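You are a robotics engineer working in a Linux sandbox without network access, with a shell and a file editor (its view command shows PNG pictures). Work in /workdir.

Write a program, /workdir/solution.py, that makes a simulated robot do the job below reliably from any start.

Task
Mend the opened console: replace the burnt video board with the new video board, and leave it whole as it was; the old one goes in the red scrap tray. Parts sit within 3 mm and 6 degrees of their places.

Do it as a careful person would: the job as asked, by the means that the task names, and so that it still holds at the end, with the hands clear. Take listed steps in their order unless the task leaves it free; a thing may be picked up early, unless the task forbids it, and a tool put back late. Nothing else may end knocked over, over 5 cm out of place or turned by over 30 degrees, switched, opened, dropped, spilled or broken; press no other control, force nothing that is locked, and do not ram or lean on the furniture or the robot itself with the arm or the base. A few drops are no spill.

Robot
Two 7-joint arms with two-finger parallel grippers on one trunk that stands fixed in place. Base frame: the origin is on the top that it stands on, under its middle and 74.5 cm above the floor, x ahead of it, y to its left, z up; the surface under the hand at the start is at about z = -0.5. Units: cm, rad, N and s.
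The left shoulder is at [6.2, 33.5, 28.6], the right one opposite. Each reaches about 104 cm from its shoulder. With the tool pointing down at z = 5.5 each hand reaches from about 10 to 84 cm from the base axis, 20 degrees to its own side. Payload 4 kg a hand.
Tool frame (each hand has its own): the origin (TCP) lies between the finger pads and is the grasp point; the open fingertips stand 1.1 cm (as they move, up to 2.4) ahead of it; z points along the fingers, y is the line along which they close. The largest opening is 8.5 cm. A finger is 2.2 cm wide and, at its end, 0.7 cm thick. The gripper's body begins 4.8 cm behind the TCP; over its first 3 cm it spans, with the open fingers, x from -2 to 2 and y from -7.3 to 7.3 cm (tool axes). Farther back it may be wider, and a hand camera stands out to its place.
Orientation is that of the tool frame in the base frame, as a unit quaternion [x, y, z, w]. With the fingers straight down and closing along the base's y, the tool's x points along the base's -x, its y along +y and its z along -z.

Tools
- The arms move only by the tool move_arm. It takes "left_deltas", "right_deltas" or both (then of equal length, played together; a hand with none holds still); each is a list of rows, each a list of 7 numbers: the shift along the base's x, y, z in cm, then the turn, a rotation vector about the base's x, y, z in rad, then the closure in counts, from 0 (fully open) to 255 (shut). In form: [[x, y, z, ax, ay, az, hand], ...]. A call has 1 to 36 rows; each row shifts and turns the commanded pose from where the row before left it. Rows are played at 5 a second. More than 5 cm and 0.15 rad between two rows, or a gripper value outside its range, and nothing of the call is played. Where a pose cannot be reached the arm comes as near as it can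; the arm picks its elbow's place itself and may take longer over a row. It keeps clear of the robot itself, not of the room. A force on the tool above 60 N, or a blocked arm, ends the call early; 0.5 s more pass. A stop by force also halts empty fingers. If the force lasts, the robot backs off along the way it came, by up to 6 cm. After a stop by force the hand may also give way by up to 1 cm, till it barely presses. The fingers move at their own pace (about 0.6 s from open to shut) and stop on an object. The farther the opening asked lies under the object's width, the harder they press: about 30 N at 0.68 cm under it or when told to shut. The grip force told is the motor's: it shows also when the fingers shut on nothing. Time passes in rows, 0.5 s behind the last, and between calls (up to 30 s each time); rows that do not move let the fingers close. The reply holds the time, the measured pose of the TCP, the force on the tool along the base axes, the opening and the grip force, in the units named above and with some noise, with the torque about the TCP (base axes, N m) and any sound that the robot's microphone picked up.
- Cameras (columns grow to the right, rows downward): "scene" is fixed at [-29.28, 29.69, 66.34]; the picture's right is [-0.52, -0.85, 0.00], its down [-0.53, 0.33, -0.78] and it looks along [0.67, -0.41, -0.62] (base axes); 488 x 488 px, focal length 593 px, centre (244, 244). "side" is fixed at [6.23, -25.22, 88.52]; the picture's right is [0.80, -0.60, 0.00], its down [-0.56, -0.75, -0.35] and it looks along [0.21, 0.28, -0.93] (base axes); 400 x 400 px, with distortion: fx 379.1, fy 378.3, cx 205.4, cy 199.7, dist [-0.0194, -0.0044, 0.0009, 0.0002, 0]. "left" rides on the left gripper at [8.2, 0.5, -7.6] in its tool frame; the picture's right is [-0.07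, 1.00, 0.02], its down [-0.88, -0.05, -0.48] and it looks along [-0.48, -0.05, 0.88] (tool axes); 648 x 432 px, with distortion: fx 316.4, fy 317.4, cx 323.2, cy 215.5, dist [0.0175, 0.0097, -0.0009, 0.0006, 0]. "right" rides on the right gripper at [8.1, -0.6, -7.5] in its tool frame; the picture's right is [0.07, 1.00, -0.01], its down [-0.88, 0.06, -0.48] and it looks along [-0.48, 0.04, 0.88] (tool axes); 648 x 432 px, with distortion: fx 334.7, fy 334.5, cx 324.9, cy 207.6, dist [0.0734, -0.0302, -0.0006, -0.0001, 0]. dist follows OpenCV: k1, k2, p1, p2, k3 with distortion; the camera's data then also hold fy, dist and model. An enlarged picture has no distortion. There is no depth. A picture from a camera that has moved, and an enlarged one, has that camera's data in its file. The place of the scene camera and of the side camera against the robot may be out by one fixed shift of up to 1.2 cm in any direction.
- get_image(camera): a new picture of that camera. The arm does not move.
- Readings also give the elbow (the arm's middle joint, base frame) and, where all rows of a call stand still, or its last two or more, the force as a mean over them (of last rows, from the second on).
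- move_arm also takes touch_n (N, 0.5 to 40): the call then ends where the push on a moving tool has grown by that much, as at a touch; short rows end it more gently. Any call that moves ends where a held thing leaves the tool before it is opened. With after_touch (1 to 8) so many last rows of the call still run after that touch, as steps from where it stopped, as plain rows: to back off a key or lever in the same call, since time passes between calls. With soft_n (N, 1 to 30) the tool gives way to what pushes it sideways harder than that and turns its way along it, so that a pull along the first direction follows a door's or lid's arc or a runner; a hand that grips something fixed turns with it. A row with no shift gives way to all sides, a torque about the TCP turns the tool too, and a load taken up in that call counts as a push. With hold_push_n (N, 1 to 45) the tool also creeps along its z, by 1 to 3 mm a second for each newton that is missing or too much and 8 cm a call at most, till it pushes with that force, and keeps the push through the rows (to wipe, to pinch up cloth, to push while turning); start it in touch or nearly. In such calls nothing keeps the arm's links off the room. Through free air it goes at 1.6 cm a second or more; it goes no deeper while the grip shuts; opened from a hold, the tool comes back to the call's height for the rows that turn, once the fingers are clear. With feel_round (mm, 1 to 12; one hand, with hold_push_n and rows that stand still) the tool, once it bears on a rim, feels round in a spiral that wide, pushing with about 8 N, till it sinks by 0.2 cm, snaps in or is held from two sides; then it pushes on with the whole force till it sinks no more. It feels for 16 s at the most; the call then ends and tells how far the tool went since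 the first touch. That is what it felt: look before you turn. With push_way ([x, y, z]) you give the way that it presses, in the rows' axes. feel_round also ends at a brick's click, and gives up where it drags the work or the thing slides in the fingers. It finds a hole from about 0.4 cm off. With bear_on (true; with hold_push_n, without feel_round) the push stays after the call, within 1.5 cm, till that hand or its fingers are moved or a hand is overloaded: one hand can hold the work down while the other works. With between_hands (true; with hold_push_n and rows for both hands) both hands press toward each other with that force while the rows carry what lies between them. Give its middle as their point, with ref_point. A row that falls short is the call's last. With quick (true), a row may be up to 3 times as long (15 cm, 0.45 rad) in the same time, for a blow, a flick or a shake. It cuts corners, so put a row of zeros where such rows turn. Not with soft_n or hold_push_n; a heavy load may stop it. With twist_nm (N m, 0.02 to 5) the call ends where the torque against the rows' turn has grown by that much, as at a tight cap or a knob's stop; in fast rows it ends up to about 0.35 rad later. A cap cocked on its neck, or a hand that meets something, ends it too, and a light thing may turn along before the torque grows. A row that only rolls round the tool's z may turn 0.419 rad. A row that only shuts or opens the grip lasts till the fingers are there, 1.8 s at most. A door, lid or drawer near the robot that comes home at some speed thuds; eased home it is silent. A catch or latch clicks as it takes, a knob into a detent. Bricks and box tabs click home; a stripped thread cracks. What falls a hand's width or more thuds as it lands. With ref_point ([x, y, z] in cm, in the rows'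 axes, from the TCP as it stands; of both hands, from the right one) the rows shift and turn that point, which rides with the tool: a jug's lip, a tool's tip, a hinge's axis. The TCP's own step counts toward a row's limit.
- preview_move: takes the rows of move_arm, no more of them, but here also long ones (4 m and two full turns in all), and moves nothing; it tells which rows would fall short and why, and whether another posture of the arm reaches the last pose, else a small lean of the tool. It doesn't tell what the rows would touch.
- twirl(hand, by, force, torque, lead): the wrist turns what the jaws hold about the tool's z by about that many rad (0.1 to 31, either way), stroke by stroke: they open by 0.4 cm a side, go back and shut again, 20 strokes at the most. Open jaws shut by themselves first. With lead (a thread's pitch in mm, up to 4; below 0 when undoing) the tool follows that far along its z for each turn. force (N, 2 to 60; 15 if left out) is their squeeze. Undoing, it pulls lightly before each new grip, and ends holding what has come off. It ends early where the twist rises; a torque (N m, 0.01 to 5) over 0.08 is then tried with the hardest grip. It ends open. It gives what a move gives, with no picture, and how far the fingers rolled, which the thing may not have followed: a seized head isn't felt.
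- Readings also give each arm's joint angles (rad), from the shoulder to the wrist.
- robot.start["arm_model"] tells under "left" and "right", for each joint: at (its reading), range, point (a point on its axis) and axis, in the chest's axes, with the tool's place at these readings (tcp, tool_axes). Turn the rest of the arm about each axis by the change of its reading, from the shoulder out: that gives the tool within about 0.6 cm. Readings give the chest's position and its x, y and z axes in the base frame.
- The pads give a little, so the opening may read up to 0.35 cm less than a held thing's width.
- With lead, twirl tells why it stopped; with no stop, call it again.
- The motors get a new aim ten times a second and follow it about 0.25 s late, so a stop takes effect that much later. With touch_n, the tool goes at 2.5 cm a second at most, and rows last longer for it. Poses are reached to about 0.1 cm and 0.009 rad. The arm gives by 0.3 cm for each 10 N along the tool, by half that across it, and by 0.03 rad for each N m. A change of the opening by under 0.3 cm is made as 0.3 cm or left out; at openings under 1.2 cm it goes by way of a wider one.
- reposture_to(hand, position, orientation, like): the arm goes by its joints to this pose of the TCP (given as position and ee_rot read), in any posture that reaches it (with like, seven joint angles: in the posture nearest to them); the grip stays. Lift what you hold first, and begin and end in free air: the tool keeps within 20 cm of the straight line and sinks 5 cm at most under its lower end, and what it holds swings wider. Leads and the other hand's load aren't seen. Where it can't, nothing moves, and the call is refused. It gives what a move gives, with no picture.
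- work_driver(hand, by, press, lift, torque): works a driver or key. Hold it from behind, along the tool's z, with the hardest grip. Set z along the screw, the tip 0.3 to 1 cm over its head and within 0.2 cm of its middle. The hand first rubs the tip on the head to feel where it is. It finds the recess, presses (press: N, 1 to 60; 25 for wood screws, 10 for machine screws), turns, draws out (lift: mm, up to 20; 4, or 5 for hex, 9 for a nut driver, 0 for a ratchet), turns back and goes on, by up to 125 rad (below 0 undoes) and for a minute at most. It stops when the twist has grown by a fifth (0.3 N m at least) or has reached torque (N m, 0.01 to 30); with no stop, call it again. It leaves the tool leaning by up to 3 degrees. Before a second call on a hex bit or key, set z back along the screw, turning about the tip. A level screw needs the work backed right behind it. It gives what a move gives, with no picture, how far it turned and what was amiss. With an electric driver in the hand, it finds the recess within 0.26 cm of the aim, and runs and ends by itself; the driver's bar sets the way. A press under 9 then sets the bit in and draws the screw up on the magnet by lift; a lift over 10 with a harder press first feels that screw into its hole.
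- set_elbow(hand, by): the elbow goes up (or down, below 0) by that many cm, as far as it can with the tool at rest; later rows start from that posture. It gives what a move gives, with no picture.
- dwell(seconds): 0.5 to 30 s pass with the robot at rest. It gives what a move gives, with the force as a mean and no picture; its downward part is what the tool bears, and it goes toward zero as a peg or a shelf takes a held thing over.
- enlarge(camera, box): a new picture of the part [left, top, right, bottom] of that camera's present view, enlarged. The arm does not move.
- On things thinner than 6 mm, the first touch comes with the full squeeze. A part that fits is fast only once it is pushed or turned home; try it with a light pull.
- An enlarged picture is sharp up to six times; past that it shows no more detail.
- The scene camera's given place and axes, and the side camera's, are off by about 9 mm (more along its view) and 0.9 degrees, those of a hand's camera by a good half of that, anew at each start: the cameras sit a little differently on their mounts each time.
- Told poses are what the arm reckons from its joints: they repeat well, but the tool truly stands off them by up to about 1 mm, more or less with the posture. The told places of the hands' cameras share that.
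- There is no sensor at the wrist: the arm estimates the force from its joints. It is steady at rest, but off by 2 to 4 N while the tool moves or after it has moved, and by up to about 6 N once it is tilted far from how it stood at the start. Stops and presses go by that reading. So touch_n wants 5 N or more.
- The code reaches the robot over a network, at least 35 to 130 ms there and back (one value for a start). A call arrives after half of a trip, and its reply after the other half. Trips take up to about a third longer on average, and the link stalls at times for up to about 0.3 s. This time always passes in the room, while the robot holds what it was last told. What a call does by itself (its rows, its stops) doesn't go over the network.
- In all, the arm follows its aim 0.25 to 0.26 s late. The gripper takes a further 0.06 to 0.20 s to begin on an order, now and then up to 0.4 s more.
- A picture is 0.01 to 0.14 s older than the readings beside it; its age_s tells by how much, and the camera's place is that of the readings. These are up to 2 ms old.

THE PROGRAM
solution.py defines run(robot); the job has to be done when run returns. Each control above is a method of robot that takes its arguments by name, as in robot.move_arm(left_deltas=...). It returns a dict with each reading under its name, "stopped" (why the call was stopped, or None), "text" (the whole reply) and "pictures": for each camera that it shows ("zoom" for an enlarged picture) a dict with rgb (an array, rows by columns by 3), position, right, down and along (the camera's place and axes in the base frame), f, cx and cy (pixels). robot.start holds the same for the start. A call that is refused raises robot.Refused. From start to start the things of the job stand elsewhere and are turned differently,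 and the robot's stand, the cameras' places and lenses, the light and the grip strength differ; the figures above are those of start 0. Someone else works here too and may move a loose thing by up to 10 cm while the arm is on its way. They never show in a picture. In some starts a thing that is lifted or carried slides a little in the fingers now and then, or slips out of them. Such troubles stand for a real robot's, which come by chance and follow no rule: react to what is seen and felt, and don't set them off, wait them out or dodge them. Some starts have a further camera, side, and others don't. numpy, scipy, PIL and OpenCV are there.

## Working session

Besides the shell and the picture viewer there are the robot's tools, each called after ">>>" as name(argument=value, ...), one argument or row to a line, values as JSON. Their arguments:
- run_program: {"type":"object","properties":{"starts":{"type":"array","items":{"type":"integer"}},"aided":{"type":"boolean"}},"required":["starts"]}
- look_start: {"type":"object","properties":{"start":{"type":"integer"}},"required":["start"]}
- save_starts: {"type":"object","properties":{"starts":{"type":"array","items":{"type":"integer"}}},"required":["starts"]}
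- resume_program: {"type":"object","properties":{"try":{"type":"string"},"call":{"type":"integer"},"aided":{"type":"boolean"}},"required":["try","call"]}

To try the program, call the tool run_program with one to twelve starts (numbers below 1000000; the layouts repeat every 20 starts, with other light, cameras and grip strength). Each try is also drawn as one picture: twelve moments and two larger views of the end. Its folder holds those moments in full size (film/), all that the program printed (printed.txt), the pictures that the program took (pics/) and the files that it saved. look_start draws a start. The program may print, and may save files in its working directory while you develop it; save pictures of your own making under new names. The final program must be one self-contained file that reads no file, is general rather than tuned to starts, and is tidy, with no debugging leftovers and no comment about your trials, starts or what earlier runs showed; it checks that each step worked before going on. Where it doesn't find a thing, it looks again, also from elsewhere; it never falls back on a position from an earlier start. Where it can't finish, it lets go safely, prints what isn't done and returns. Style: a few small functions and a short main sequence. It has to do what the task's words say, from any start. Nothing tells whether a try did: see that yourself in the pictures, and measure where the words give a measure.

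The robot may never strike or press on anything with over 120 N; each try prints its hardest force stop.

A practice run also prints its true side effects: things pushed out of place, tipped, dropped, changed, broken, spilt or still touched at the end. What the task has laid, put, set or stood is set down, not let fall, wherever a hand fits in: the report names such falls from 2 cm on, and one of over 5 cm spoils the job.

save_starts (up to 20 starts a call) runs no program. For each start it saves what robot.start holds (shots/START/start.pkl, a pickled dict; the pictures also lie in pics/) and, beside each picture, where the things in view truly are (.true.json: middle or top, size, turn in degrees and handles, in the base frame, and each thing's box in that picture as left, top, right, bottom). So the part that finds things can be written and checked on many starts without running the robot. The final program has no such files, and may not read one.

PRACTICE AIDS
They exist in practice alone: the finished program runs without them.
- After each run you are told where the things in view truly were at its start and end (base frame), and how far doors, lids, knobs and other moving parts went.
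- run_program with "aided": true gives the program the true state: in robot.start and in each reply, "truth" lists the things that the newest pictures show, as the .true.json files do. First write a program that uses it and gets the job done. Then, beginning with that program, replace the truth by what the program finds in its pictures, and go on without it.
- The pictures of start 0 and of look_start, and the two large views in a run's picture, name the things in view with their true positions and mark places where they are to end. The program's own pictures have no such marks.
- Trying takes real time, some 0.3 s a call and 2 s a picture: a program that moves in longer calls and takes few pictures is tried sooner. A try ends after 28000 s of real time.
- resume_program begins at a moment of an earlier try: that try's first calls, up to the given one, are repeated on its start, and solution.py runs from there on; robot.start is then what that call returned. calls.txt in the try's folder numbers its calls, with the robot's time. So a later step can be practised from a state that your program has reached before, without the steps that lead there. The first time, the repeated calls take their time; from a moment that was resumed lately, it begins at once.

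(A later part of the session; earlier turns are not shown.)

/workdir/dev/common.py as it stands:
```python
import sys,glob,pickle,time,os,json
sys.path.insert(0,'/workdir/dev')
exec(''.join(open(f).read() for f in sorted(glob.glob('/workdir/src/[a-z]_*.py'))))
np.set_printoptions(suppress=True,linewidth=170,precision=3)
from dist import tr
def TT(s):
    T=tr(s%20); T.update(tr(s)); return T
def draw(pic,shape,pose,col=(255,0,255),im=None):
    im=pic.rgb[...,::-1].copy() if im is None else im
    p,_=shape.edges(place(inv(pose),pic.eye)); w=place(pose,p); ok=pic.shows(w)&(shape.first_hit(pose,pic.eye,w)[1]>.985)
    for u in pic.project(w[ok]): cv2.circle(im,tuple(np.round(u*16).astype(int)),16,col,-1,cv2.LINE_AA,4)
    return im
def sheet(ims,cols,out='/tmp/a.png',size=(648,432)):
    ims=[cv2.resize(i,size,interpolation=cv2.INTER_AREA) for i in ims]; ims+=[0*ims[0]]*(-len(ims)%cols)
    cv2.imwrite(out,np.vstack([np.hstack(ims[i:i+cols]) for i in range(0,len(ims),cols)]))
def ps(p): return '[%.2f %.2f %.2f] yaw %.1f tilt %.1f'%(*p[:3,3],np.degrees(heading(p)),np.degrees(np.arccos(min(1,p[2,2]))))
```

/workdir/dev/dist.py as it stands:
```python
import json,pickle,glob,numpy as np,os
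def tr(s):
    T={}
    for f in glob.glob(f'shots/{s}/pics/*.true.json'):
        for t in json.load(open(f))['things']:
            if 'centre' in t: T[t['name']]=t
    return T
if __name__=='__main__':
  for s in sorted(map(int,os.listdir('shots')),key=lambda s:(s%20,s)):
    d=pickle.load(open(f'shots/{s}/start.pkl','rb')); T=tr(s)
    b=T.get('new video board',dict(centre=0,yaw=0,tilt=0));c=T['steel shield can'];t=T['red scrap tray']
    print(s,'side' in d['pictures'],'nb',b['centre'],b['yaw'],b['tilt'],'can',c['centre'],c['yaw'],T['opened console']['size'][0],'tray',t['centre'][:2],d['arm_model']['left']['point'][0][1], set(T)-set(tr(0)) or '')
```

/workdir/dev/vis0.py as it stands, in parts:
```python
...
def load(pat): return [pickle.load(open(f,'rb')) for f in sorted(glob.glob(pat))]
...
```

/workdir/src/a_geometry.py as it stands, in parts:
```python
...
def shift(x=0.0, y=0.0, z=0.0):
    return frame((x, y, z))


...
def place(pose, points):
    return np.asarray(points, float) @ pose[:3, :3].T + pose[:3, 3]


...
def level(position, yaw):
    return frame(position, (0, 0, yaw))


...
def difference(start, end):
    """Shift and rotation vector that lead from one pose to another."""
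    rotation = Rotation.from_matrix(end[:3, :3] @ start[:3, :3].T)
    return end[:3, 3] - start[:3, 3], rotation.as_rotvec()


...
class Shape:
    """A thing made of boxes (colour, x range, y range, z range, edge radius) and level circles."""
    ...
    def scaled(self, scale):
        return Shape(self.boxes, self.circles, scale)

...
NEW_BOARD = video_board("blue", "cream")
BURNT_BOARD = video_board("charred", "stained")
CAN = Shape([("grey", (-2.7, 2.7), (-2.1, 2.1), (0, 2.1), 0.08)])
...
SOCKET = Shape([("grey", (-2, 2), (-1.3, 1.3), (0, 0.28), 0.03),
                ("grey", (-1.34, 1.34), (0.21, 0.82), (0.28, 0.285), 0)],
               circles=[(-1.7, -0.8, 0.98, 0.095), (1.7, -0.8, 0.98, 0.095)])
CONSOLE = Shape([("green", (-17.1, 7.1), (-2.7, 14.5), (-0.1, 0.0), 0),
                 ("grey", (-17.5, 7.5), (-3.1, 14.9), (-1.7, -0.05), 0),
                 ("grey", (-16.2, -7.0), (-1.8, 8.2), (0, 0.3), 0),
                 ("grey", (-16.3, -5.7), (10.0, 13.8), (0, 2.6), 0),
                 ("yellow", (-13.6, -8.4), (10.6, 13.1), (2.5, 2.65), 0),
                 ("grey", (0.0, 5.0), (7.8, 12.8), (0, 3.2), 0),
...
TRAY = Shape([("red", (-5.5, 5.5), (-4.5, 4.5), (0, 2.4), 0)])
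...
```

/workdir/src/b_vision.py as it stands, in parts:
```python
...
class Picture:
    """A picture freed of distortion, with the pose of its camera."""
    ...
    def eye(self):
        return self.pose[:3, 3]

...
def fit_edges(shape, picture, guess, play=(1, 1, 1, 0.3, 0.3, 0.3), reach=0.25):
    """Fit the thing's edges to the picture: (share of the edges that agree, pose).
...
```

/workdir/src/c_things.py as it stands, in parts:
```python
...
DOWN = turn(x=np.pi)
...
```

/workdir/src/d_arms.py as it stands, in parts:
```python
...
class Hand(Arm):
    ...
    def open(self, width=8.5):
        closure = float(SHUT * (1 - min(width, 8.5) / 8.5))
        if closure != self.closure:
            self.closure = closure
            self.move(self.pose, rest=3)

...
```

```bash
cd /workdir && cut -c1-210 runs/012_start0/log.txt | sed 's/ q357.*\]//' | grep -v 'repo ' | head -250
```

```text
  0   0.0  > find console
  1   0.0   match green reach 42 0.55 [23.17 -8.59 1.70] y-80.0 t0.0
  1   0.0   choose look_at 48 room 3.5 0.0s
  5   9.1   move r [  0.02   0.   -11.36] -> [19.65, -3.45, 22.94] F [2.4, 0.0, 0.7] w 8.51 
  6   9.1   match green reach 5 0.52 [25.70 -8.64 1.70] y-70.0 t0.0
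  6   9.1   SPOT console None => [25.70 -8.64 1.70] y-70.0 t0.0 [] TRUE d [ 0.84 -0.03 -0.05] y -75.0 t 0
  7   9.1  > calibrate right
  7   9.1   choose calibrate 32 room 3.8 0.0s
  9  12.8   move r [-0.01  0.04 -2.58] -> [23.16, -6.79, 20.37] F [0.1, 0.8, -0.8] w 8.51 
 11  13.8   move r [0. 0. 0.] -> [23.12, -6.77, 20.34] F [1.0, -0.1, 0.8] w 8.51 
 13  16.6   move r [ -0.05   0.01 -10.79] -> [26.79, -9.74, 9.53] F [-0.2, -1.7, -0.1] w 8.51 
 15  18.2   move r [0. 0. 0.] -> [26.78, -9.69, 9.6] F [-1.1, 0.0, 2.6] w 8.51 
 17  21.6   move r [-0.01 -0.05 -1.72] -> [25.16, -9.08, 7.83] F [0.7, 0.8, 1.5] w 8.51 
 19  22.4   move r [0.   0.   1.57] -> [25.17, -9.08, 9.41] F [1.3, 1.0, -0.8] w 8.51 
 21  27.1   move r [-0.02  0.03  0.01] -> [24.13, -8.35, 9.39] F [1.3, -0.6, 1.9] w 8.51 
 22  27.1   CAMERA [-0.17  0.08  0.1 ] [24.62 -7.83 1.76] y-75.3 t0.0 0.9333 {'name': 'steel shield can', 'centre': [24.6, -7.9, 2.8], 'size': [5.1, 3.9, 2.0], 'yaw': -75.0, 'tilt': 0, 'foot_top_z': [1.8, 3.8]}
 22  27.1  > calibrate left
 22  27.1   choose calibrate 32 room 3.6 0.0s
 22  27.1   choose step_aside 480 room 3.7 0.2s
 23  28.3   move r [0.   0.   4.61] -> [24.11, -8.36, 14.05] F [0.4, -0.3, 1.3] w 8.51 
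 27  33.8   move r [ 0.05  0.03 -0.01] -> [32.26, -32.67, 14.01] F [0.2, 0.1, 1.1] w 8.51 
 31  40.0   move l [  0.03   0.03 -13.99] -> [21.52, -6.99, 20.49] F [-2.0, 0.5, -0.7] w 8.51 
 33  40.8   move l [0. 0. 0.] -> [21.53, -7.02, 20.51] F [-0.5, 0.0, -1.7] w 8.51 
 35  43.7   move l [ -0.1    0.   -10.76] -> [27.3, -7.76, 9.72] F [1.6, 0.3, -2.2] w 8.51 
 37  45.1   move l [0. 0. 0.] -> [27.39, -7.78, 9.71] F [0.7, 0.8, -0.7] w 8.51 
 39  48.8   move l [-0.03  0.05 -1.78] -> [25.7, -7.33, 7.92] F [0.5, 0.5, -0.5] w 8.51 
 41  49.7   move l [0.  0.  1.6] -> [25.65, -7.36, 9.58] F [-0.6, -0.4, 0.0] w 8.51 
 43  54.3   move l [ 0.03 -0.01 -0.  ] -> [24.53, -7.21, 9.5] F [1.0, 0.2, -0.2] w 8.51 
 44  54.3   CAMERA [ 0.42 -0.   -0.49] [24.60 -7.84 1.84] y-75.1 t0.0 0.9343 {'name': 'steel shield can', 'centre': [24.6, -7.9, 2.8], 'size': [5.1, 3.9, 2.0], 'yaw': -75.0, 'tilt': 0, 'foot_top_z': [1.8, 3.8]}
 44  54.3  > take_off_can
 44  54.3   > free_place left
 44  54.3    choose look_at 48 room 3.9 0.0s
 45  55.6    move l [0.   0.   6.07] -> [24.58, -7.27, 15.56] F [-1.0, 0.1, -1.0] w 8.51 
 48  58.7    move l [-0.01  0.03 -0.02] -> [15.54, -13.41, 15.61] F [-0.3, 2.4, -1.2] w 8.51 
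 49  58.7    choose free_place 191 room 4.0 0.1s
 49  58.7   > pick_up shield can
 49  58.7    choose pick_up 2 room 3.8 0.0s
 49  58.7    > take_hold left shield can
 52  64.9     move l [ 0.02 -0.04 -7.31] -> [24.59, -7.86, 8.23] F [0.2, 1.9, 0.1] w 8.51 
 53  66.7     move l [0. 0. 0.] -> [24.57, -7.86, 8.33] F [0.2, 2.3, -0.7] w 6.44 
 54  66.7     MEASURE shield can [24.60 -7.84 1.84] y-75.1 t0.0 => [24.62 -7.84 1.84] y-75.1 t0.1 [] TRUE d [0.02 0.06 0.02] y -75.0 t 0
 55  67.9     move l [ 0.05  0.03 -1.9 ] -> [24.67, -7.78, 6.4] F [-0.2, -0.8, 0.6] w 6.44 
 56  68.9     move l [-0.05 -0.05  0.03] -> [24.61, -7.89, 6.4] F [0.3, -0.7, 0.3] w 6.44 
 57  69.8     move l [0.01 0.06 0.03] -> [24.65, -7.81, 6.47] F [-0.9, 0.0, -1.0] w 6.44 
 58  70.8     move l [-0.03 -0.02 -0.04] -> [24.61, -7.89, 6.4] F [0.0, -0.3, -1.3] w 6.44 
 59  72.7     move l [ 0.01  0.06 -1.57] -> [24.63, -7.85, 4.87] F [-0.1, -0.6, -1.0] w 6.44 
 60  74.5     move l [0. 0. 0.] -> [24.63, -7.87, 4.88] F [-0.4, -0.5, -0.9] w 5.05 
 60  74.5    > pull_out left
 60  74.5     > hold_console_down right
 60  74.5      choose hold_console_down 192 room 5.0 0.1s
 61  76.5      move r [0. 0. 0.] -> [32.27, -32.67, 14.01] F [0.3, 0.0, 1.3] w 0.0 
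 64  82.3      move r [ 0.06 -0.05 -4.28] -> [35.97, -18.17, 9.72] F [0.8, -1.0, -0.5] w 0.0 
 65  83.6      move r [-4.98  4.28 -3.1 ] -> [30.92, -13.84, 6.59] F [-0.3, -1.3, 0.3] w 0.0 
 66  84.8      move r [-0.91  0.79 -1.5 ] -> [30.01, -13.1, 5.09] F [-1.0, -0.9, -0.4] w 0.0 
 67  87.0      move r [ 0.   0.  -1.8] -> [30.08, -13.13, 4.42] F [0.8, -0.7, 0.4] w 0.0 stopped in row 9 (right hand): the force on the tool changed by as much as was asked; the comman
 68  89.4      move r [0. 0. 0.] -> [30.06, -13.14, 4.38] F [1.0, -4.3, 31.0] w 0.0 
 69  93.7     move l [0.  0.  1.6] -> [24.61, -7.86, 6.4] F [0.3, 0.6, -2.7] w 5.05  heard: pop
 70  95.3     move r [0. 0. 2.] -> [30.01, -13.11, 5.21] F [0.2, -1.7, 0.0] w 0.0 
 71  96.8     move r [ 5.93 -5.02  4.57] -> [35.96, -18.17, 9.81] F [1.2, 0.0, -1.3] w 0.0 
 72  96.8    MEASURE shield can [24.60 -7.83 3.34] y-75.1 t0.1 => [24.61 -7.83 3.33] y-75.1 t0.1 [] TRUE d [0.01 0.07 0.01] y -75.0 t 0
 72  96.8   > carry left
 73  97.7    move l [0.   0.   0.86] -> [24.6, -7.86, 7.26] F [0.5, 0.0, -2.5] w 5.05 
 75  99.8    move l [ 0.05 -0.   -0.03] -> [17.51, -9.48, 7.24] F [2.0, 0.0, -0.2] w 5.05 
 75  99.8   > set_down left
 76  99.8    MEASURE shield can [17.50 -9.46 4.19] y-75.2 t0.3 => [17.50 -9.48 4.19] y-75.1 t0.3 [] TRUE d [ 0.01  0.02 -0.03] y -75.0 t 0
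 77 105.0    move l [ 0.    0.   -4.52] -> [17.58, -9.52, 3.31] F [0.9, -1.1, 0.8] w 5.05 stopped in row 23 (left hand): the force on the tool changed by as much as was asked; the comma
 78 105.9    move l [0.   0.   0.03] -> [17.58, -9.5, 3.31] F [0.8, -1.1, 0.4] w 5.05 
 79 107.5    move l [0. 0. 0.] -> [17.58, -9.5, 3.31] F [0.8, -1.0, 0.3] w 6.44 
 80 109.0    move l [-0.01 -0.01  3.  ] -> [17.59, -9.5, 6.32] F [0.7, 0.8, -2.9] w 6.47 
 80 109.0  > scrap_burnt_board
 80 109.0   > find scrap tray
 81 109.0    match red reach 42 1.44 [22.94 19.36 0.25] y-80.0 t0.0
 81 109.0    choose look_at 48 room 3.6 0.0s
 82 110.5    move l [0.   0.   8.07] -> [17.52, -9.47, 14.36] F [0.6, -0.5, -1.8] w 6.47 
 86 116.0    move l [-0.03 -0.04 -0.01] -> [22.27, 15.57, 14.38] F [-0.5, 1.2, -1.1] w 6.47 
 87 117.7    move l [0. 0. 0.] -> [22.28, 15.58, 14.38] F [0.0, -0.3, 0.1] w 8.51 
 88 117.7    match red reach 5 1.36 [23.60 19.36 0.25] y-80.0 t0.0
 88 117.7    SPOT scrap tray None => [23.60 19.36 0.25] y-80.0 t0.0 [] TRUE d [ 0.1   0.16 -0.05] y 99.0 t 0
 88 117.7   > pick_up burnt board
 88 117.7    choose pick_up 2 room 3.7 0.0s
 88 117.7    > take_hold left burnt board
 92 124.1     move l [ 0.02 -0.02 -5.84] -> [25.19, -7.72, 8.5] F [1.1, 1.3, 0.6] w 8.51 
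 93 125.9     move l [0. 0. 0.] -> [25.19, -7.72, 8.51] F [1.1, 1.2, 0.7] w 3.99 
 94 125.9     MEASURE burnt board [24.62 -7.84 2.12] y-75.1 t0.0 => [24.61 -7.82 2.18] y-75.1 t1.4 [0.91] TRUE d [-0.   -0.02  0.01] y -75.0 t 0
 95 127.1     move l [-0.1   0.03 -1.84] -> [25.1, -7.66, 6.69] F [0.3, -0.8, -1.3] w 3.96 
 96 129.1     move l [ 0.03 -0.02 -1.62] -> [25.17, -7.67, 5.07] F [0.1, 0.2, 0.0] w 3.96 
 97 130.9     move l [0. 0. 0.] -> [25.18, -7.71, 5.07] F [0.2, -1.9, 0.6] w 3.0 
 97 130.9    > pull_out left
 97 130.9     > hold_console_down right
 97 130.9      choose hold_console_down 192 room 4.8 0.1s
 98 133.1      move r [0.   0.   1.46] -> [35.95, -18.17, 11.21] F [1.5, -0.5, 0.2] w 0.0 
100 136.3      move r [-0.    0.02 -1.47] -> [35.84, -18.09, 9.87] F [0.2, -1.2, -1.0] w 0.0 
101 137.7      move r [-4.86  4.21 -3.18] -> [30.95, -13.87, 6.59] F [1.0, -0.5, -0.4] w 0.0 
102 138.8      move r [-0.95  0.83 -1.43] -> [30.0, -13.08, 5.2] F [1.4, -0.6, -0.1] w 0.0 
103 141.1      move r [ 0.   0.  -1.8] -> [30.1, -13.03, 4.41] F [1.2, -1.7, -0.4] w 0.0 stopped in row 9 (right hand): the force on the tool changed by as much as was asked; the comman
104 143.7      move r [0. 0. 0.] -> [30.1, -13.05, 4.38] F [0.4, -3.9, 28.7] w 0.0 
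105 148.0     move l [0.  0.  1.6] -> [25.15, -7.76, 6.62] F [0.5, 0.9, -1.0] w 3.0  heard: pop
106 149.6     move r [0. 0. 2.] -> [30.02, -13.06, 5.22] F [1.1, -1.7, -1.6] w 0.0 
107 150.9     move r [ 5.83 -5.    4.61] -> [35.88, -18.07, 9.84] F [0.9, -1.4, -0.7] w 0.0 
108 150.9    match charred reach 1.5 0.79 [23.63 -8.00 4.62] y-62.9 t23.4
108 150.9    MEASURE burnt board [24.58 -7.86 3.72] y-75.1 t1.4 => [24.56 -7.88 3.70] y-74.7 t0.7 [0.69 0.44 0.44 0.66 0.57 0.41 0.45 0.69 0.68 0.43 0.47] TRUE d [-0.04  0.02  0.03] y -75.0 t 0
108 150.9   choose scrap_burnt_board 24 room 3.7 0.0s
108 150.9   > carry left
109 152.2    move l [0.   0.   0.59] -> [25.1, -7.68, 7.17] F [0.5, 1.3, -1.8] w 3.0 
113 157.3    move l [ 0.03 -0.01 -0.02] -> [23.61, 19.3, 7.19] F [1.2, 0.0, -1.0] w 3.0 
113 157.3   > set_down left
114 157.3    match charred reach 1.5 0.85 [22.59 19.25 4.40] y-53.2 t12.5
114 157.3    MEASURE burnt board [22.59 19.25 4.40] y-53.2 t12.5 => [22.66 19.30 4.35] y-55.7 t8.0 [0.7  0.7  0.68 0.71 0.74 0.68 0.74 0.62 0.69 0.6  0.75] TRUE d [-0.07  0.05 -0.03] y -54.0 t 12
115 162.0    move l [ 0.    0.   -4.35] -> [23.6, 19.38, 4.03] F [-1.0, 0.7, -0.9] w 3.0 stopped in row 19 (left hand): the force on the tool changed by as much as was asked; the comman
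116 162.9    move l [0. 0. 0.] -> [23.61, 19.37, 4.03] F [-1.3, 0.9, -1.1] w 3.0 
117 164.5    move l [0. 0. 0.] -> [23.61, 19.37, 4.02] F [-0.9, 0.7, -1.8] w 3.99 
118 165.8    move l [ 0.47 -0.36  2.94] -> [24.09, 18.95, 7.02] F [0.4, 0.9, -4.7] w 3.99 
118 165.8   > find scrap tray
118 165.8    choose look_at 48 room 3.8 0.0s
119 167.1    move l [0.   0.   7.37] -> [24.07, 18.99, 14.33] F [1.3, 1.4, -0.5] w 3.99 
121 170.8    move l [0.   0.01 0.03] -> [21.54, 16.22, 14.44] F [1.3, 0.9, -1.8] w 3.99 
122 172.5    move l [0. 0. 0.] -> [21.54, 16.21, 14.44] F [1.3, 0.8, -1.8] w 8.48 
123 172.5    match red reach 5 1.11 [23.60 19.36 0.25] y-80.0 t0.0
123 172.5    SPOT scrap tray [23.60 19.36 0.25] y-80.0 t0.0 => [23.60 19.36 0.25] y-80.0 t0.0 [] TRUE d [ 0.1   0.16 -0.05] y 99.0 t 0
124 172.5   match charred reach 1.5 0.68 [22.51 19.00 1.18] y-54.8 t7.8
124 172.5   MEASURE burnt board [22.66 19.37 1.19] y-55.7 t8.0 => [22.65 19.22 0.79] y-53.6 t1.0 [0.32 0.88] TRUE d [-0.04 -0.08  0.11] y -54.0 t 0
124 172.5  > fit new board
124 172.5   > pick_up new board
124 172.5    > find new board
125 172.5     match blue reach 42 0.84 [32.77 -19.91 0.25] y40.0 t0.0
125 172.5     choose look_at 48 room 3.9 0.0s
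126 176.0     move r [0.   0.   1.43] -> [35.85, -18.11, 11.23] F [0.2, -1.0, -1.3] w 0.0 
128 178.1     move r [-0.05 -0.01 -1.81] -> [33.7, -20.09, 9.43] F [0.5, 0.4, 0.1] w 0.0 
129 180.1     move r [0. 0. 0.] -> [33.7, -20.08, 9.42] F [0.4, 0.4, 0.1] w 8.51 
130 180.1     match blue reach 5 0.64 [34.06 -19.32 0.25] y40.0 t0.0
130 180.1     SPOT new board None => [34.06 -19.32 0.25] y40.0 t0.0 [] TRUE d [-0.04  0.08 -0.02] y 41.0 t 0
131 180.1     MEASURE new board [34.06 -19.32 0.25] y40.0 t0.0 => [34.02 -19.37 0.19] y40.3 t0.9 [0.93] TRUE d [-0.08  0.02 -0.08] y 41.0 t 0
131 180.1    choose pick_up 4 room 3.6 0.0s
131 180.1    > take_hold left new board
131 180.1     choose step_aside 480 room 0.8 0.2s
132 181.4     move r [0.   0.   4.83] -> [33.69, -20.14, 14.31] F [0.8, -0.1, 1.5] w 8.51 
136 188.5     move r [0.05 0.06 0.01] -> [18.27, -39.73, 14.25] F [0.1, 0.9, 0.3] w 8.51 
141 196.8     move l [-0.01  0.02 -7.83] -> [33.76, -18.89, 6.58] F [1.2, 0.4, -0.5] w 8.48 
142 198.6     move l [0. 0. 0.] -> [33.71, -18.96, 6.6] F [1.2, 0.7, -0.5] w 4.03 
143 198.6     MEASURE new board [34.02 -19.37 0.19] y40.3 t0.9 => [34.03 -19.44 0.27] y40.8 t0.6 [0.98] TRUE d [-0.07 -0.05 -0.  ] y 41.0 t 0
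144 199.8     move l [-0.04 -0.05 -1.84] -> [33.69, -18.99, 4.76] F [-0.2, 0.5, 1.4] w 4.03 
145 201.7     move l [-0.03 -0.01 -1.6 ] -> [33.62, -18.94, 3.27] F [1.4, 2.3, 4.5] w 4.03 
146 203.5     move l [0. 0. 0.] -> [33.6, -18.98, 3.37] F [0.6, 2.4, 3.5] w 3.0 
147 205.2    move l [0.  0.  1.6] -> [33.64, -18.99, 4.74] F [0.5, 1.3, -2.3] w 3.0 
148 205.2    MEASURE new board [34.07 -19.44 1.64] y40.8 t0.8 => [34.04 -19.47 1.65] y41.0 t2.1 [0.94] TRUE d [-0.05  0.02 -0.02] y 41.0 t 0
148 205.2   > line_up left
148 205.2    > carry left
149 206.3     move l [0.   0.   4.08] -> [33.59, -18.9, 8.77] F [1.6, 1.2, -1.2] w 3.0 
152 214.6     move l [ 0.04  0.02 -0.02] -> [27.6, -7.06, 8.8] F [0.7, 1.5, -2.5] w 3.0 
153 214.6    MEASURE socket [24.61 -7.82 1.90] y-75.1 t0.0 => [24.64 -7.79 1.74] y-75.4 t0.5 [1.]
154 214.6    MEASURE new board [26.88 -7.22 5.74] y-74.9 t0.3 => [26.85 -7.25 5.77] y-75.0 t0.6 [0.89] TRUE d [-0.05  0.05 -0.  ] y -75.0 t 2
155 216.1    move l [-2.24 -0.56 -0.02] -> [25.34, -7.65, 8.8] F [0.9, 0.6, -2.6] w 3.0 
156 217.1    move l [ 0.02  0.03 -0.02] -> [25.4, -7.56, 8.79] F [0.7, -0.7, -2.5] w 3.0 
157 218.0    move l [-0.04 -0.06 -0.01] -> [25.31, -7.69, 8.67] F [0.4, 0.6, -2.4] w 3.0 
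158 218.9    move l [0.05 0.07 0.11] -> [25.36, -7.61, 8.86] F [0.7, 0.9, -1.5] w 3.0 
159 218.9    MEASURE new board [24.63 -7.78 5.83] y-75.5 t0.1 => [24.65 -7.75 5.79] y-75.5 t0.4 [0.94] TRUE d [-0.05  0.05  0.02] y -76.0 t 2
160 220.4    move l [ 0.   -0.04 -2.82] -> [25.34, -7.62, 5.97] F [0.3, -0.2, 0.3] w 3.0 
161 221.3    move l [ 0.02 -0.03  0.07] -> [25.42, -7.67, 6.08] F [-0.9, 0.7, -0.1] w 3.0 
162 222.3    move l [-0.06  0.02 -0.04] -> [25.33, -7.6, 6.08] F [0.2, 0.6, 0.3] w 3.0 
163 223.2    move l [ 0.03 -0.05 -0.04] -> [25.35, -7.66, 5.96] F [1.0, 1.3, -1.0] w 3.0 
164 223.2    MEASURE new board [24.62 -7.79 2.90] y-75.2 t0.3 => [24.62 -7.79 2.92] y-75.2 t0.6 [0.9] TRUE d [-0.07  0.01  0.05] y -75.0 t 2
164 223.2   > press_home left
165 226.2    move l [ 0.   0.  -1.2] -> [25.37, -7.67, 5.39] F [-0.9, 1.2, -0.8] w 3.0 stopped in row 12 (left hand): the force on the tool changed by as much as was asked; the commande
166 227.5    move l [ 0.   0.  -0.2] -> [25.37, -7.68, 5.37] F [-1.3, 2.0, 2.4] w 3.0 
167 228.9    move l [ 0.   0.  -0.2] -> [25.37, -7.68, 5.34] F [-1.8, 3.3, 6.4] w 3.0 
168 230.2    move l [ 0.   0.  -0.2] -> [25.35, -7.68, 5.32] F [-2.3, 4.5, 10.9] w 3.0 
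169 231.6    move l [ 0.   0.  -0.2] -> [25.36, -7.69, 5.31] F [-2.7, 5.6, 15.1] w 3.0 
170 232.9    move l [ 0.   0.  -0.2] -> [25.36, -7.69, 5.27] F [-3.0, 6.7, 18.9] w 3.0 
171 234.3    move l [ 0.   0.  -0.2] -> [25.37, -7.67, 5.26] F [-3.3, 7.4, 21.4] w 3.0 
172 235.6    move l [ 0.   0.  -0.2] -> [25.33, -7.65, 5.17] F [-5.0, 9.8, 26.1] w 3.0  heard: snap
173 237.0    move l [ 0.   0.  -0.2] -> [25.33, -7.67, 5.1] F [-4.7, 9.8, 28.6] w 3.0 
174 237.9    move l [0.  0.  0.9] -> [25.32, -7.68, 5.09] F [-2.7, 4.5, 9.5] w 3.0 
175 239.5   move l [0. 0. 1.] -> [25.34, -7.63, 5.3] F [-0.2, 0.8, -11.1] w 3.0 
175 239.5   > line_up left
175 239.5    > carry left
176 240.2     move l [0.   0.   1.88] -> [25.37, -7.71, 7.22] F [0.7, -0.4, -11.1] w 3.0 
178 242.1     move l [0.17 0.1  0.14] -> [27.58, -7.15, 7.21] F [-3.6, -2.3, -5.5] w 3.0 
179 242.1    match grey reach 1.5 0.36 [24.25 -7.28 2.86] y-69.9 t37.2
179 242.1    MEASURE socket [24.64 -7.79 1.74] y-75.4 t0.0 => the socket is not where it was expected [0.21 0.31 0.3  0.42 0.25 0.36 0.34 0.31 0.28 0.34 0.33]
179 242.1    TROUBLE in line_up the socket is not where it was expected
179 242.1   TROUBLE in fit the socket is not where it was expected
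179 242.1  > empty_hands
179 242.1   > free_place left
179 242.1    choose look_at 48 room 3.8 0.0s
180 243.7    move l [0.   0.   8.36] -> [27.71, -6.99, 15.74] F [-0.1, 0.3, -11.9] w 3.04 
183 246.9    move l [-0.05 -0.01 -0.03] -> [13.47, -8.87, 15.55] F [2.8, 0.5, -10.0] w 3.04 
184 246.9    choose FAILED free_place 0 None
184 246.9    TROUBLE in free_place there is no safe way to get there
184 246.9   TROUBLE in empty_hands there is no safe way to get there
184 246.9  > empty_hands
184 246.9   > free_place left
184 246.9    choose look_at 48 room 4.0 0.0s
186 248.7    move l [ 0.03  0.02 -0.01] -> [13.51, -8.85, 15.59] F [1.8, 0.3, -7.8] w 3.04 
187 248.7    choose FAILED free_place 0 None
187 248.7    TROUBLE in free_place there is no safe way to get there
187 248.7   TROUBLE in empty_hands there is no safe way to get there
187 248.7  > empty_hands
187 248.7   > free_place left
187 248.7    choose look_at 48 room 4.0 0.0s
189 250.5    move l [-0.03 -0.03 -0.03] -> [13.5, -8.86, 15.55] F [0.8, 1.0, -9.8] w 3.04 
190 250.5    choose FAILED free_place 0 None
190 250.5    TROUBLE in free_place there is no safe way to get there
190 250.5   TROUBLE in empty_hands there is no safe way to get there
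190 250.5  > empty_hands
190 250.5   > free_place left
190 250.5    choose look_at 48 room 4.0 0.0s
192 252.3    move l [0.01 0.02 0.01] -> [13.53, -8.86, 15.6] F [1.2, 1.4, -10.1] w 3.04 
193 252.3    choose FAILED free_place 0 None
193 252.3    TROUBLE in free_place there is no safe way to get there
193 252.3   TROUBLE in empty_hands there is no safe way to get there
193 252.3  > empty_hands
193 252.3   > free_place left
193 252.3    choose look_at 48 room 4.0 0.0s
195 254.2    move l [-0.01  0.02 -0.03] -> [13.53, -8.89, 15.6] F [1.8, 0.6, -7.5] w 3.04 
196 254.2    choose FAILED free_place 0 None
196 254.2    TROUBLE in free_place there is no safe way to get there
196 254.2   TROUBLE in empty_hands there is no safe way to get there
```

View /workdir/runs/012_start0/film.png

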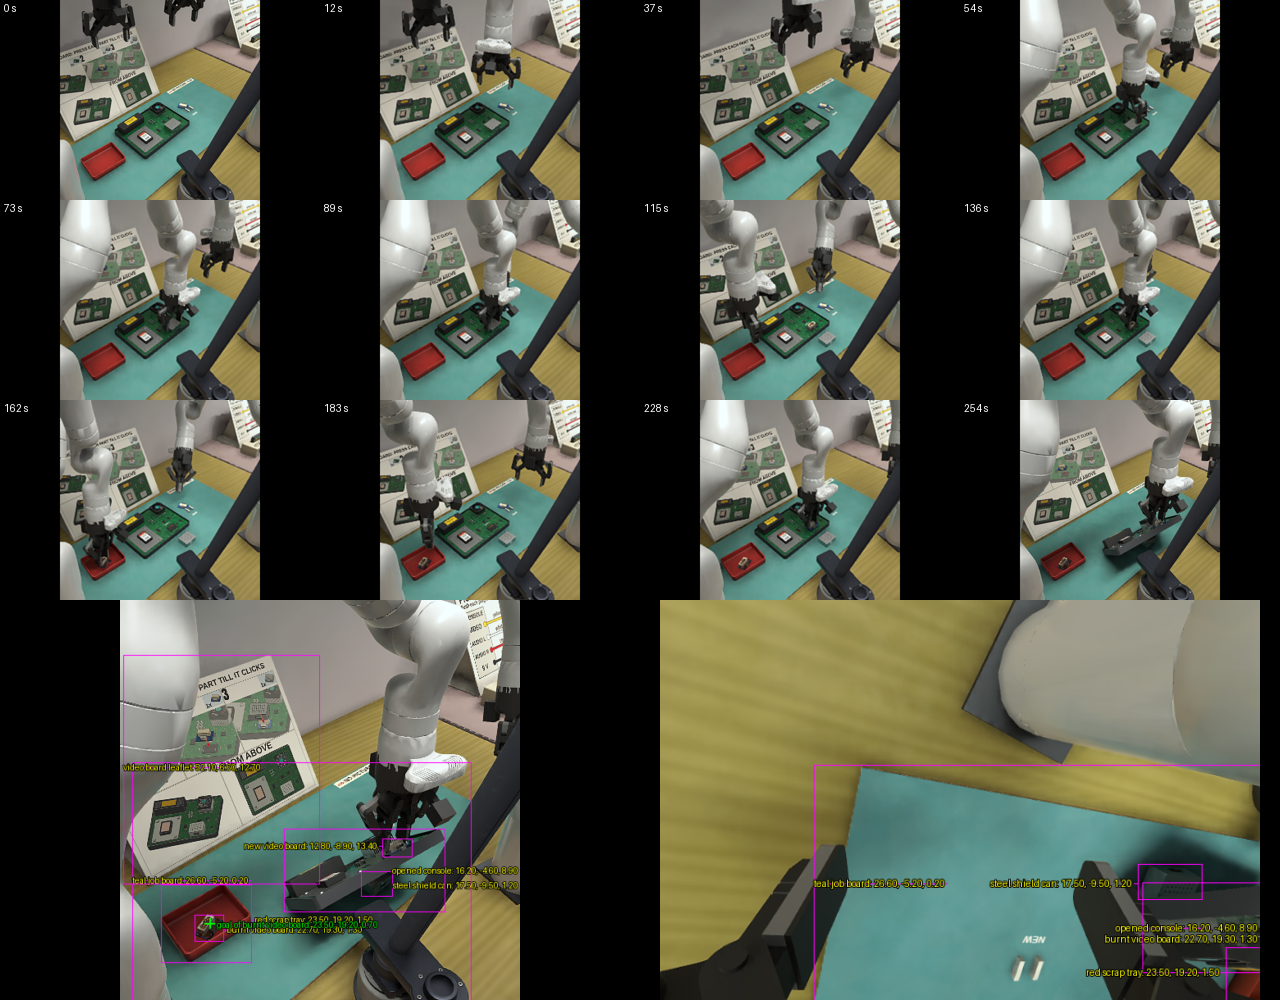

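```bash
cd /workdir && cat >> dev/common.py <<'E'
SH={'new board':NEW_BOARD,'burnt board':BURNT_BOARD,'socket':SOCKET,'shield can':CAN,'scrap tray':TRAY,'console':CONSOLE}
def rec(f):
    d=pickle.load(open(f,'rb')); p=Picture.__new__(Picture); p.rgb=np.ascontiguousarray(cv2.imdecode(d['jpg'],1)[...,::-1]); p.pose,p.focal,p.centre=d['pose'],d['focal'],d['centre']
    p.screens=[(Shape(b,(),s),q) for b,s,q in d['screens']]; d['pic']=p; d['shape']=SH[d['name']].scaled(d['scale']); d['file']=f
    return d
def label(im,t): cv2.putText(im,t,(3,16),0,.55,(0,255,255),1,cv2.LINE_AA); return im
E
cat > dev/v.py <<'E'
exec(open('/workdir/dev/common.py').read())
ims=[]
for f in sys.argv[2:]:
    d=rec(f); q=d['after'] if d['after'] is not None else shift(z=-999)
    ims.append(label(draw(d['pic'],d['shape'],q),f[5:-4]+' '+d['err'][:20]))
c=int(sys.argv[1]); sheet(ims,c,size=(648,432) if c<3 else (1296//c,864//c))
E
python dev/v.py 2 runs/012_start0/{094,108,114,148,153,164}_m*.pkl
```

```text
(no output)
```

View /tmp/a.png

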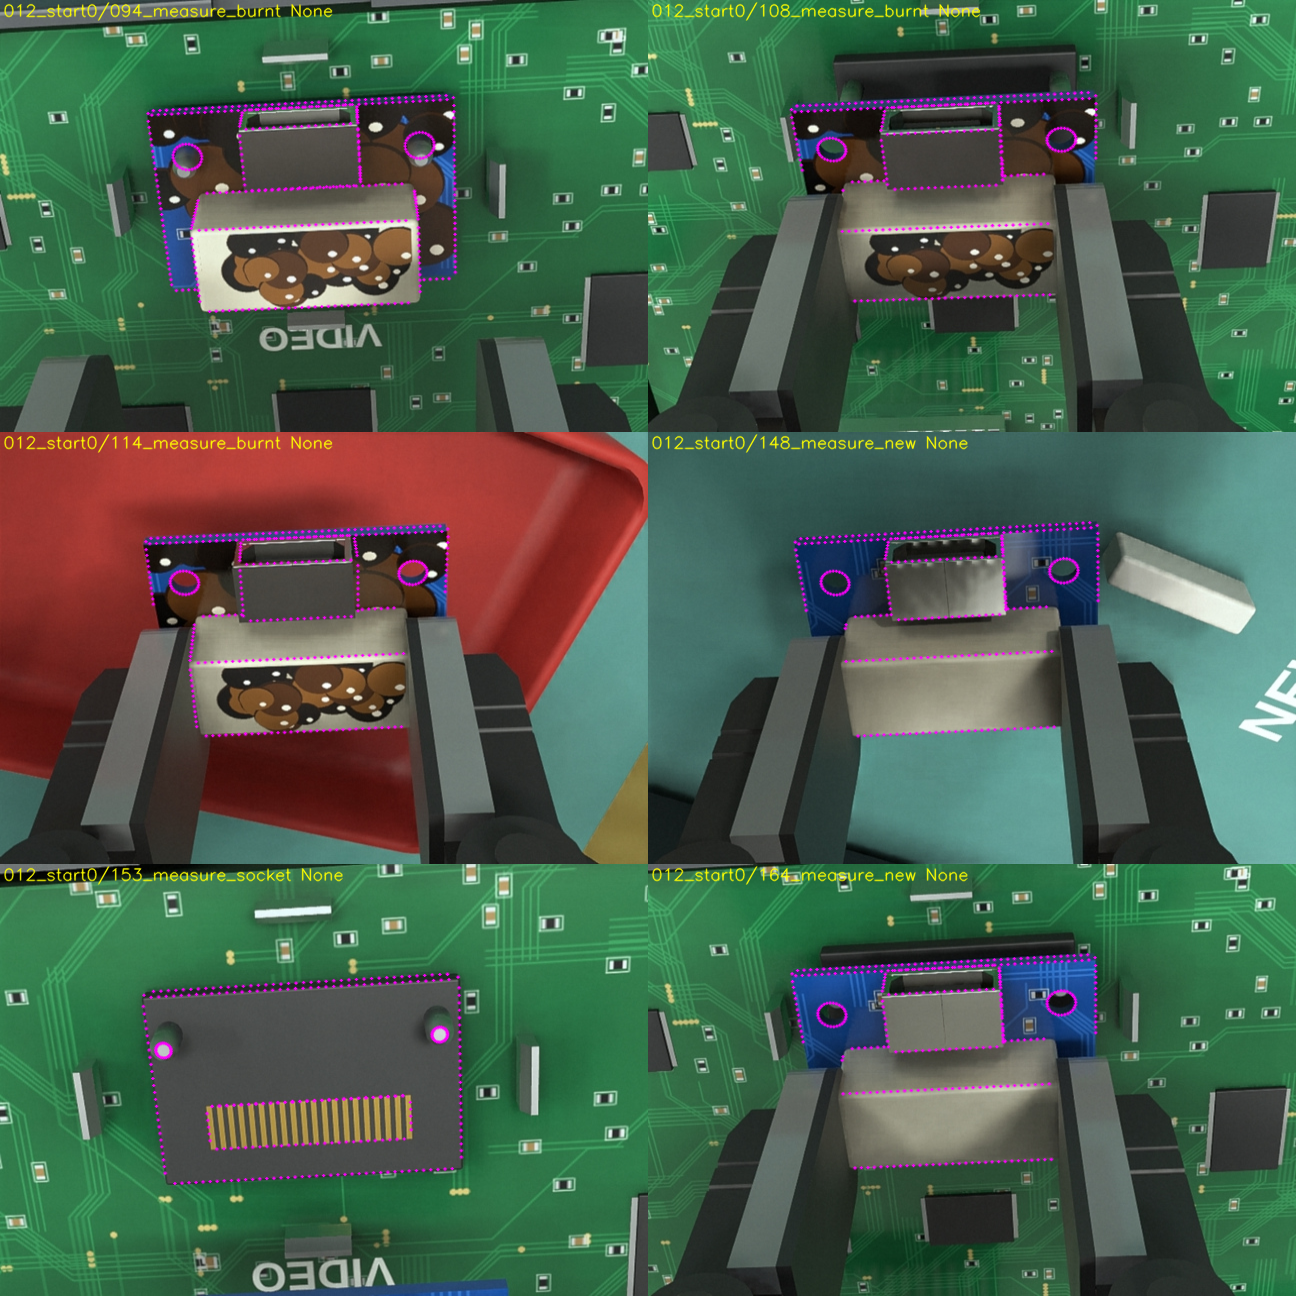

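```bash
cd /workdir && cat > dev/t6.py <<'E'
exec(open('/workdir/dev/common.py').read())
for f in sorted(glob.glob('runs/012_start0/*measure_[nb]*.pkl')):
    d=rec(f)
    if not d['held']: continue
    g=d['hand']@inv(level((0,0,0),-np.pi/2)@DOWN); g[:3,3]=d['before'][:3,3]
    o=[]
    for play in((1,1,1,.3,.3,.3),(1,1,1,.3,.003,.3),(1,1,1,.003,.003,.3)):
        q,p=fit_edges(d['shape'],d['pic'],g,play); w,r=difference(np.eye(4),inv(g)@p); o+=['%.2f'%q,np.degrees(r).round(1),place(inv(d['hand']),p[:3,3]).round(2)]
    print(f[-22:],*o)
E
python dev/t6.py
```

```text
/108_measure_burnt.pkl 0.69 [-2.3  0.3  0.3] [0.69 0.03 2.89] 0.68 [-2.   0.   0.1] [0.68 0.03 2.9 ] 0.85 [ 0.  -0.   0.1] [0.66 0.02 2.91]
/114_measure_burnt.pkl 0.69 [-1.6  0.1  0.1] [0.64 0.04 2.91] 0.71 [-1.5  0.  -0. ] [0.64 0.04 2.91] 0.86 [-0. -0.  0.] [0.63 0.04 2.91]
t0/148_measure_new.pkl 0.94 [ 1.3 -0.6  0.3] [0.66 0.   3.08] 0.94 [ 1.3 -0.   0.6] [0.66 0.01 3.07] 0.91 [ 0.  -0.   0.6] [0.68 0.01 3.07]
t0/154_measure_new.pkl 0.89 [ 0.9 -0.6  0.2] [ 0.7  -0.02  3.05] 0.90 [ 0.9 -0.   0.5] [ 0.7  -0.01  3.04] 0.88 [ 0.  -0.   0.5] [ 0.72 -0.01  3.03]
t0/159_measure_new.pkl 0.94 [ 1.4 -0.7  0.1] [0.66 0.01 3.08] 0.94 [ 1.4 -0.   0.5] [0.66 0.02 3.08] 0.91 [ 0.  -0.   0.5] [0.69 0.02 3.07]
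t0/164_measure_new.pkl 0.90 [ 0.8 -0.7  0.1] [0.67 0.01 3.05] 0.90 [ 0.7 -0.   0.5] [0.67 0.02 3.05] 0.89 [ 0.  -0.   0.5] [0.69 0.02 3.04]
```

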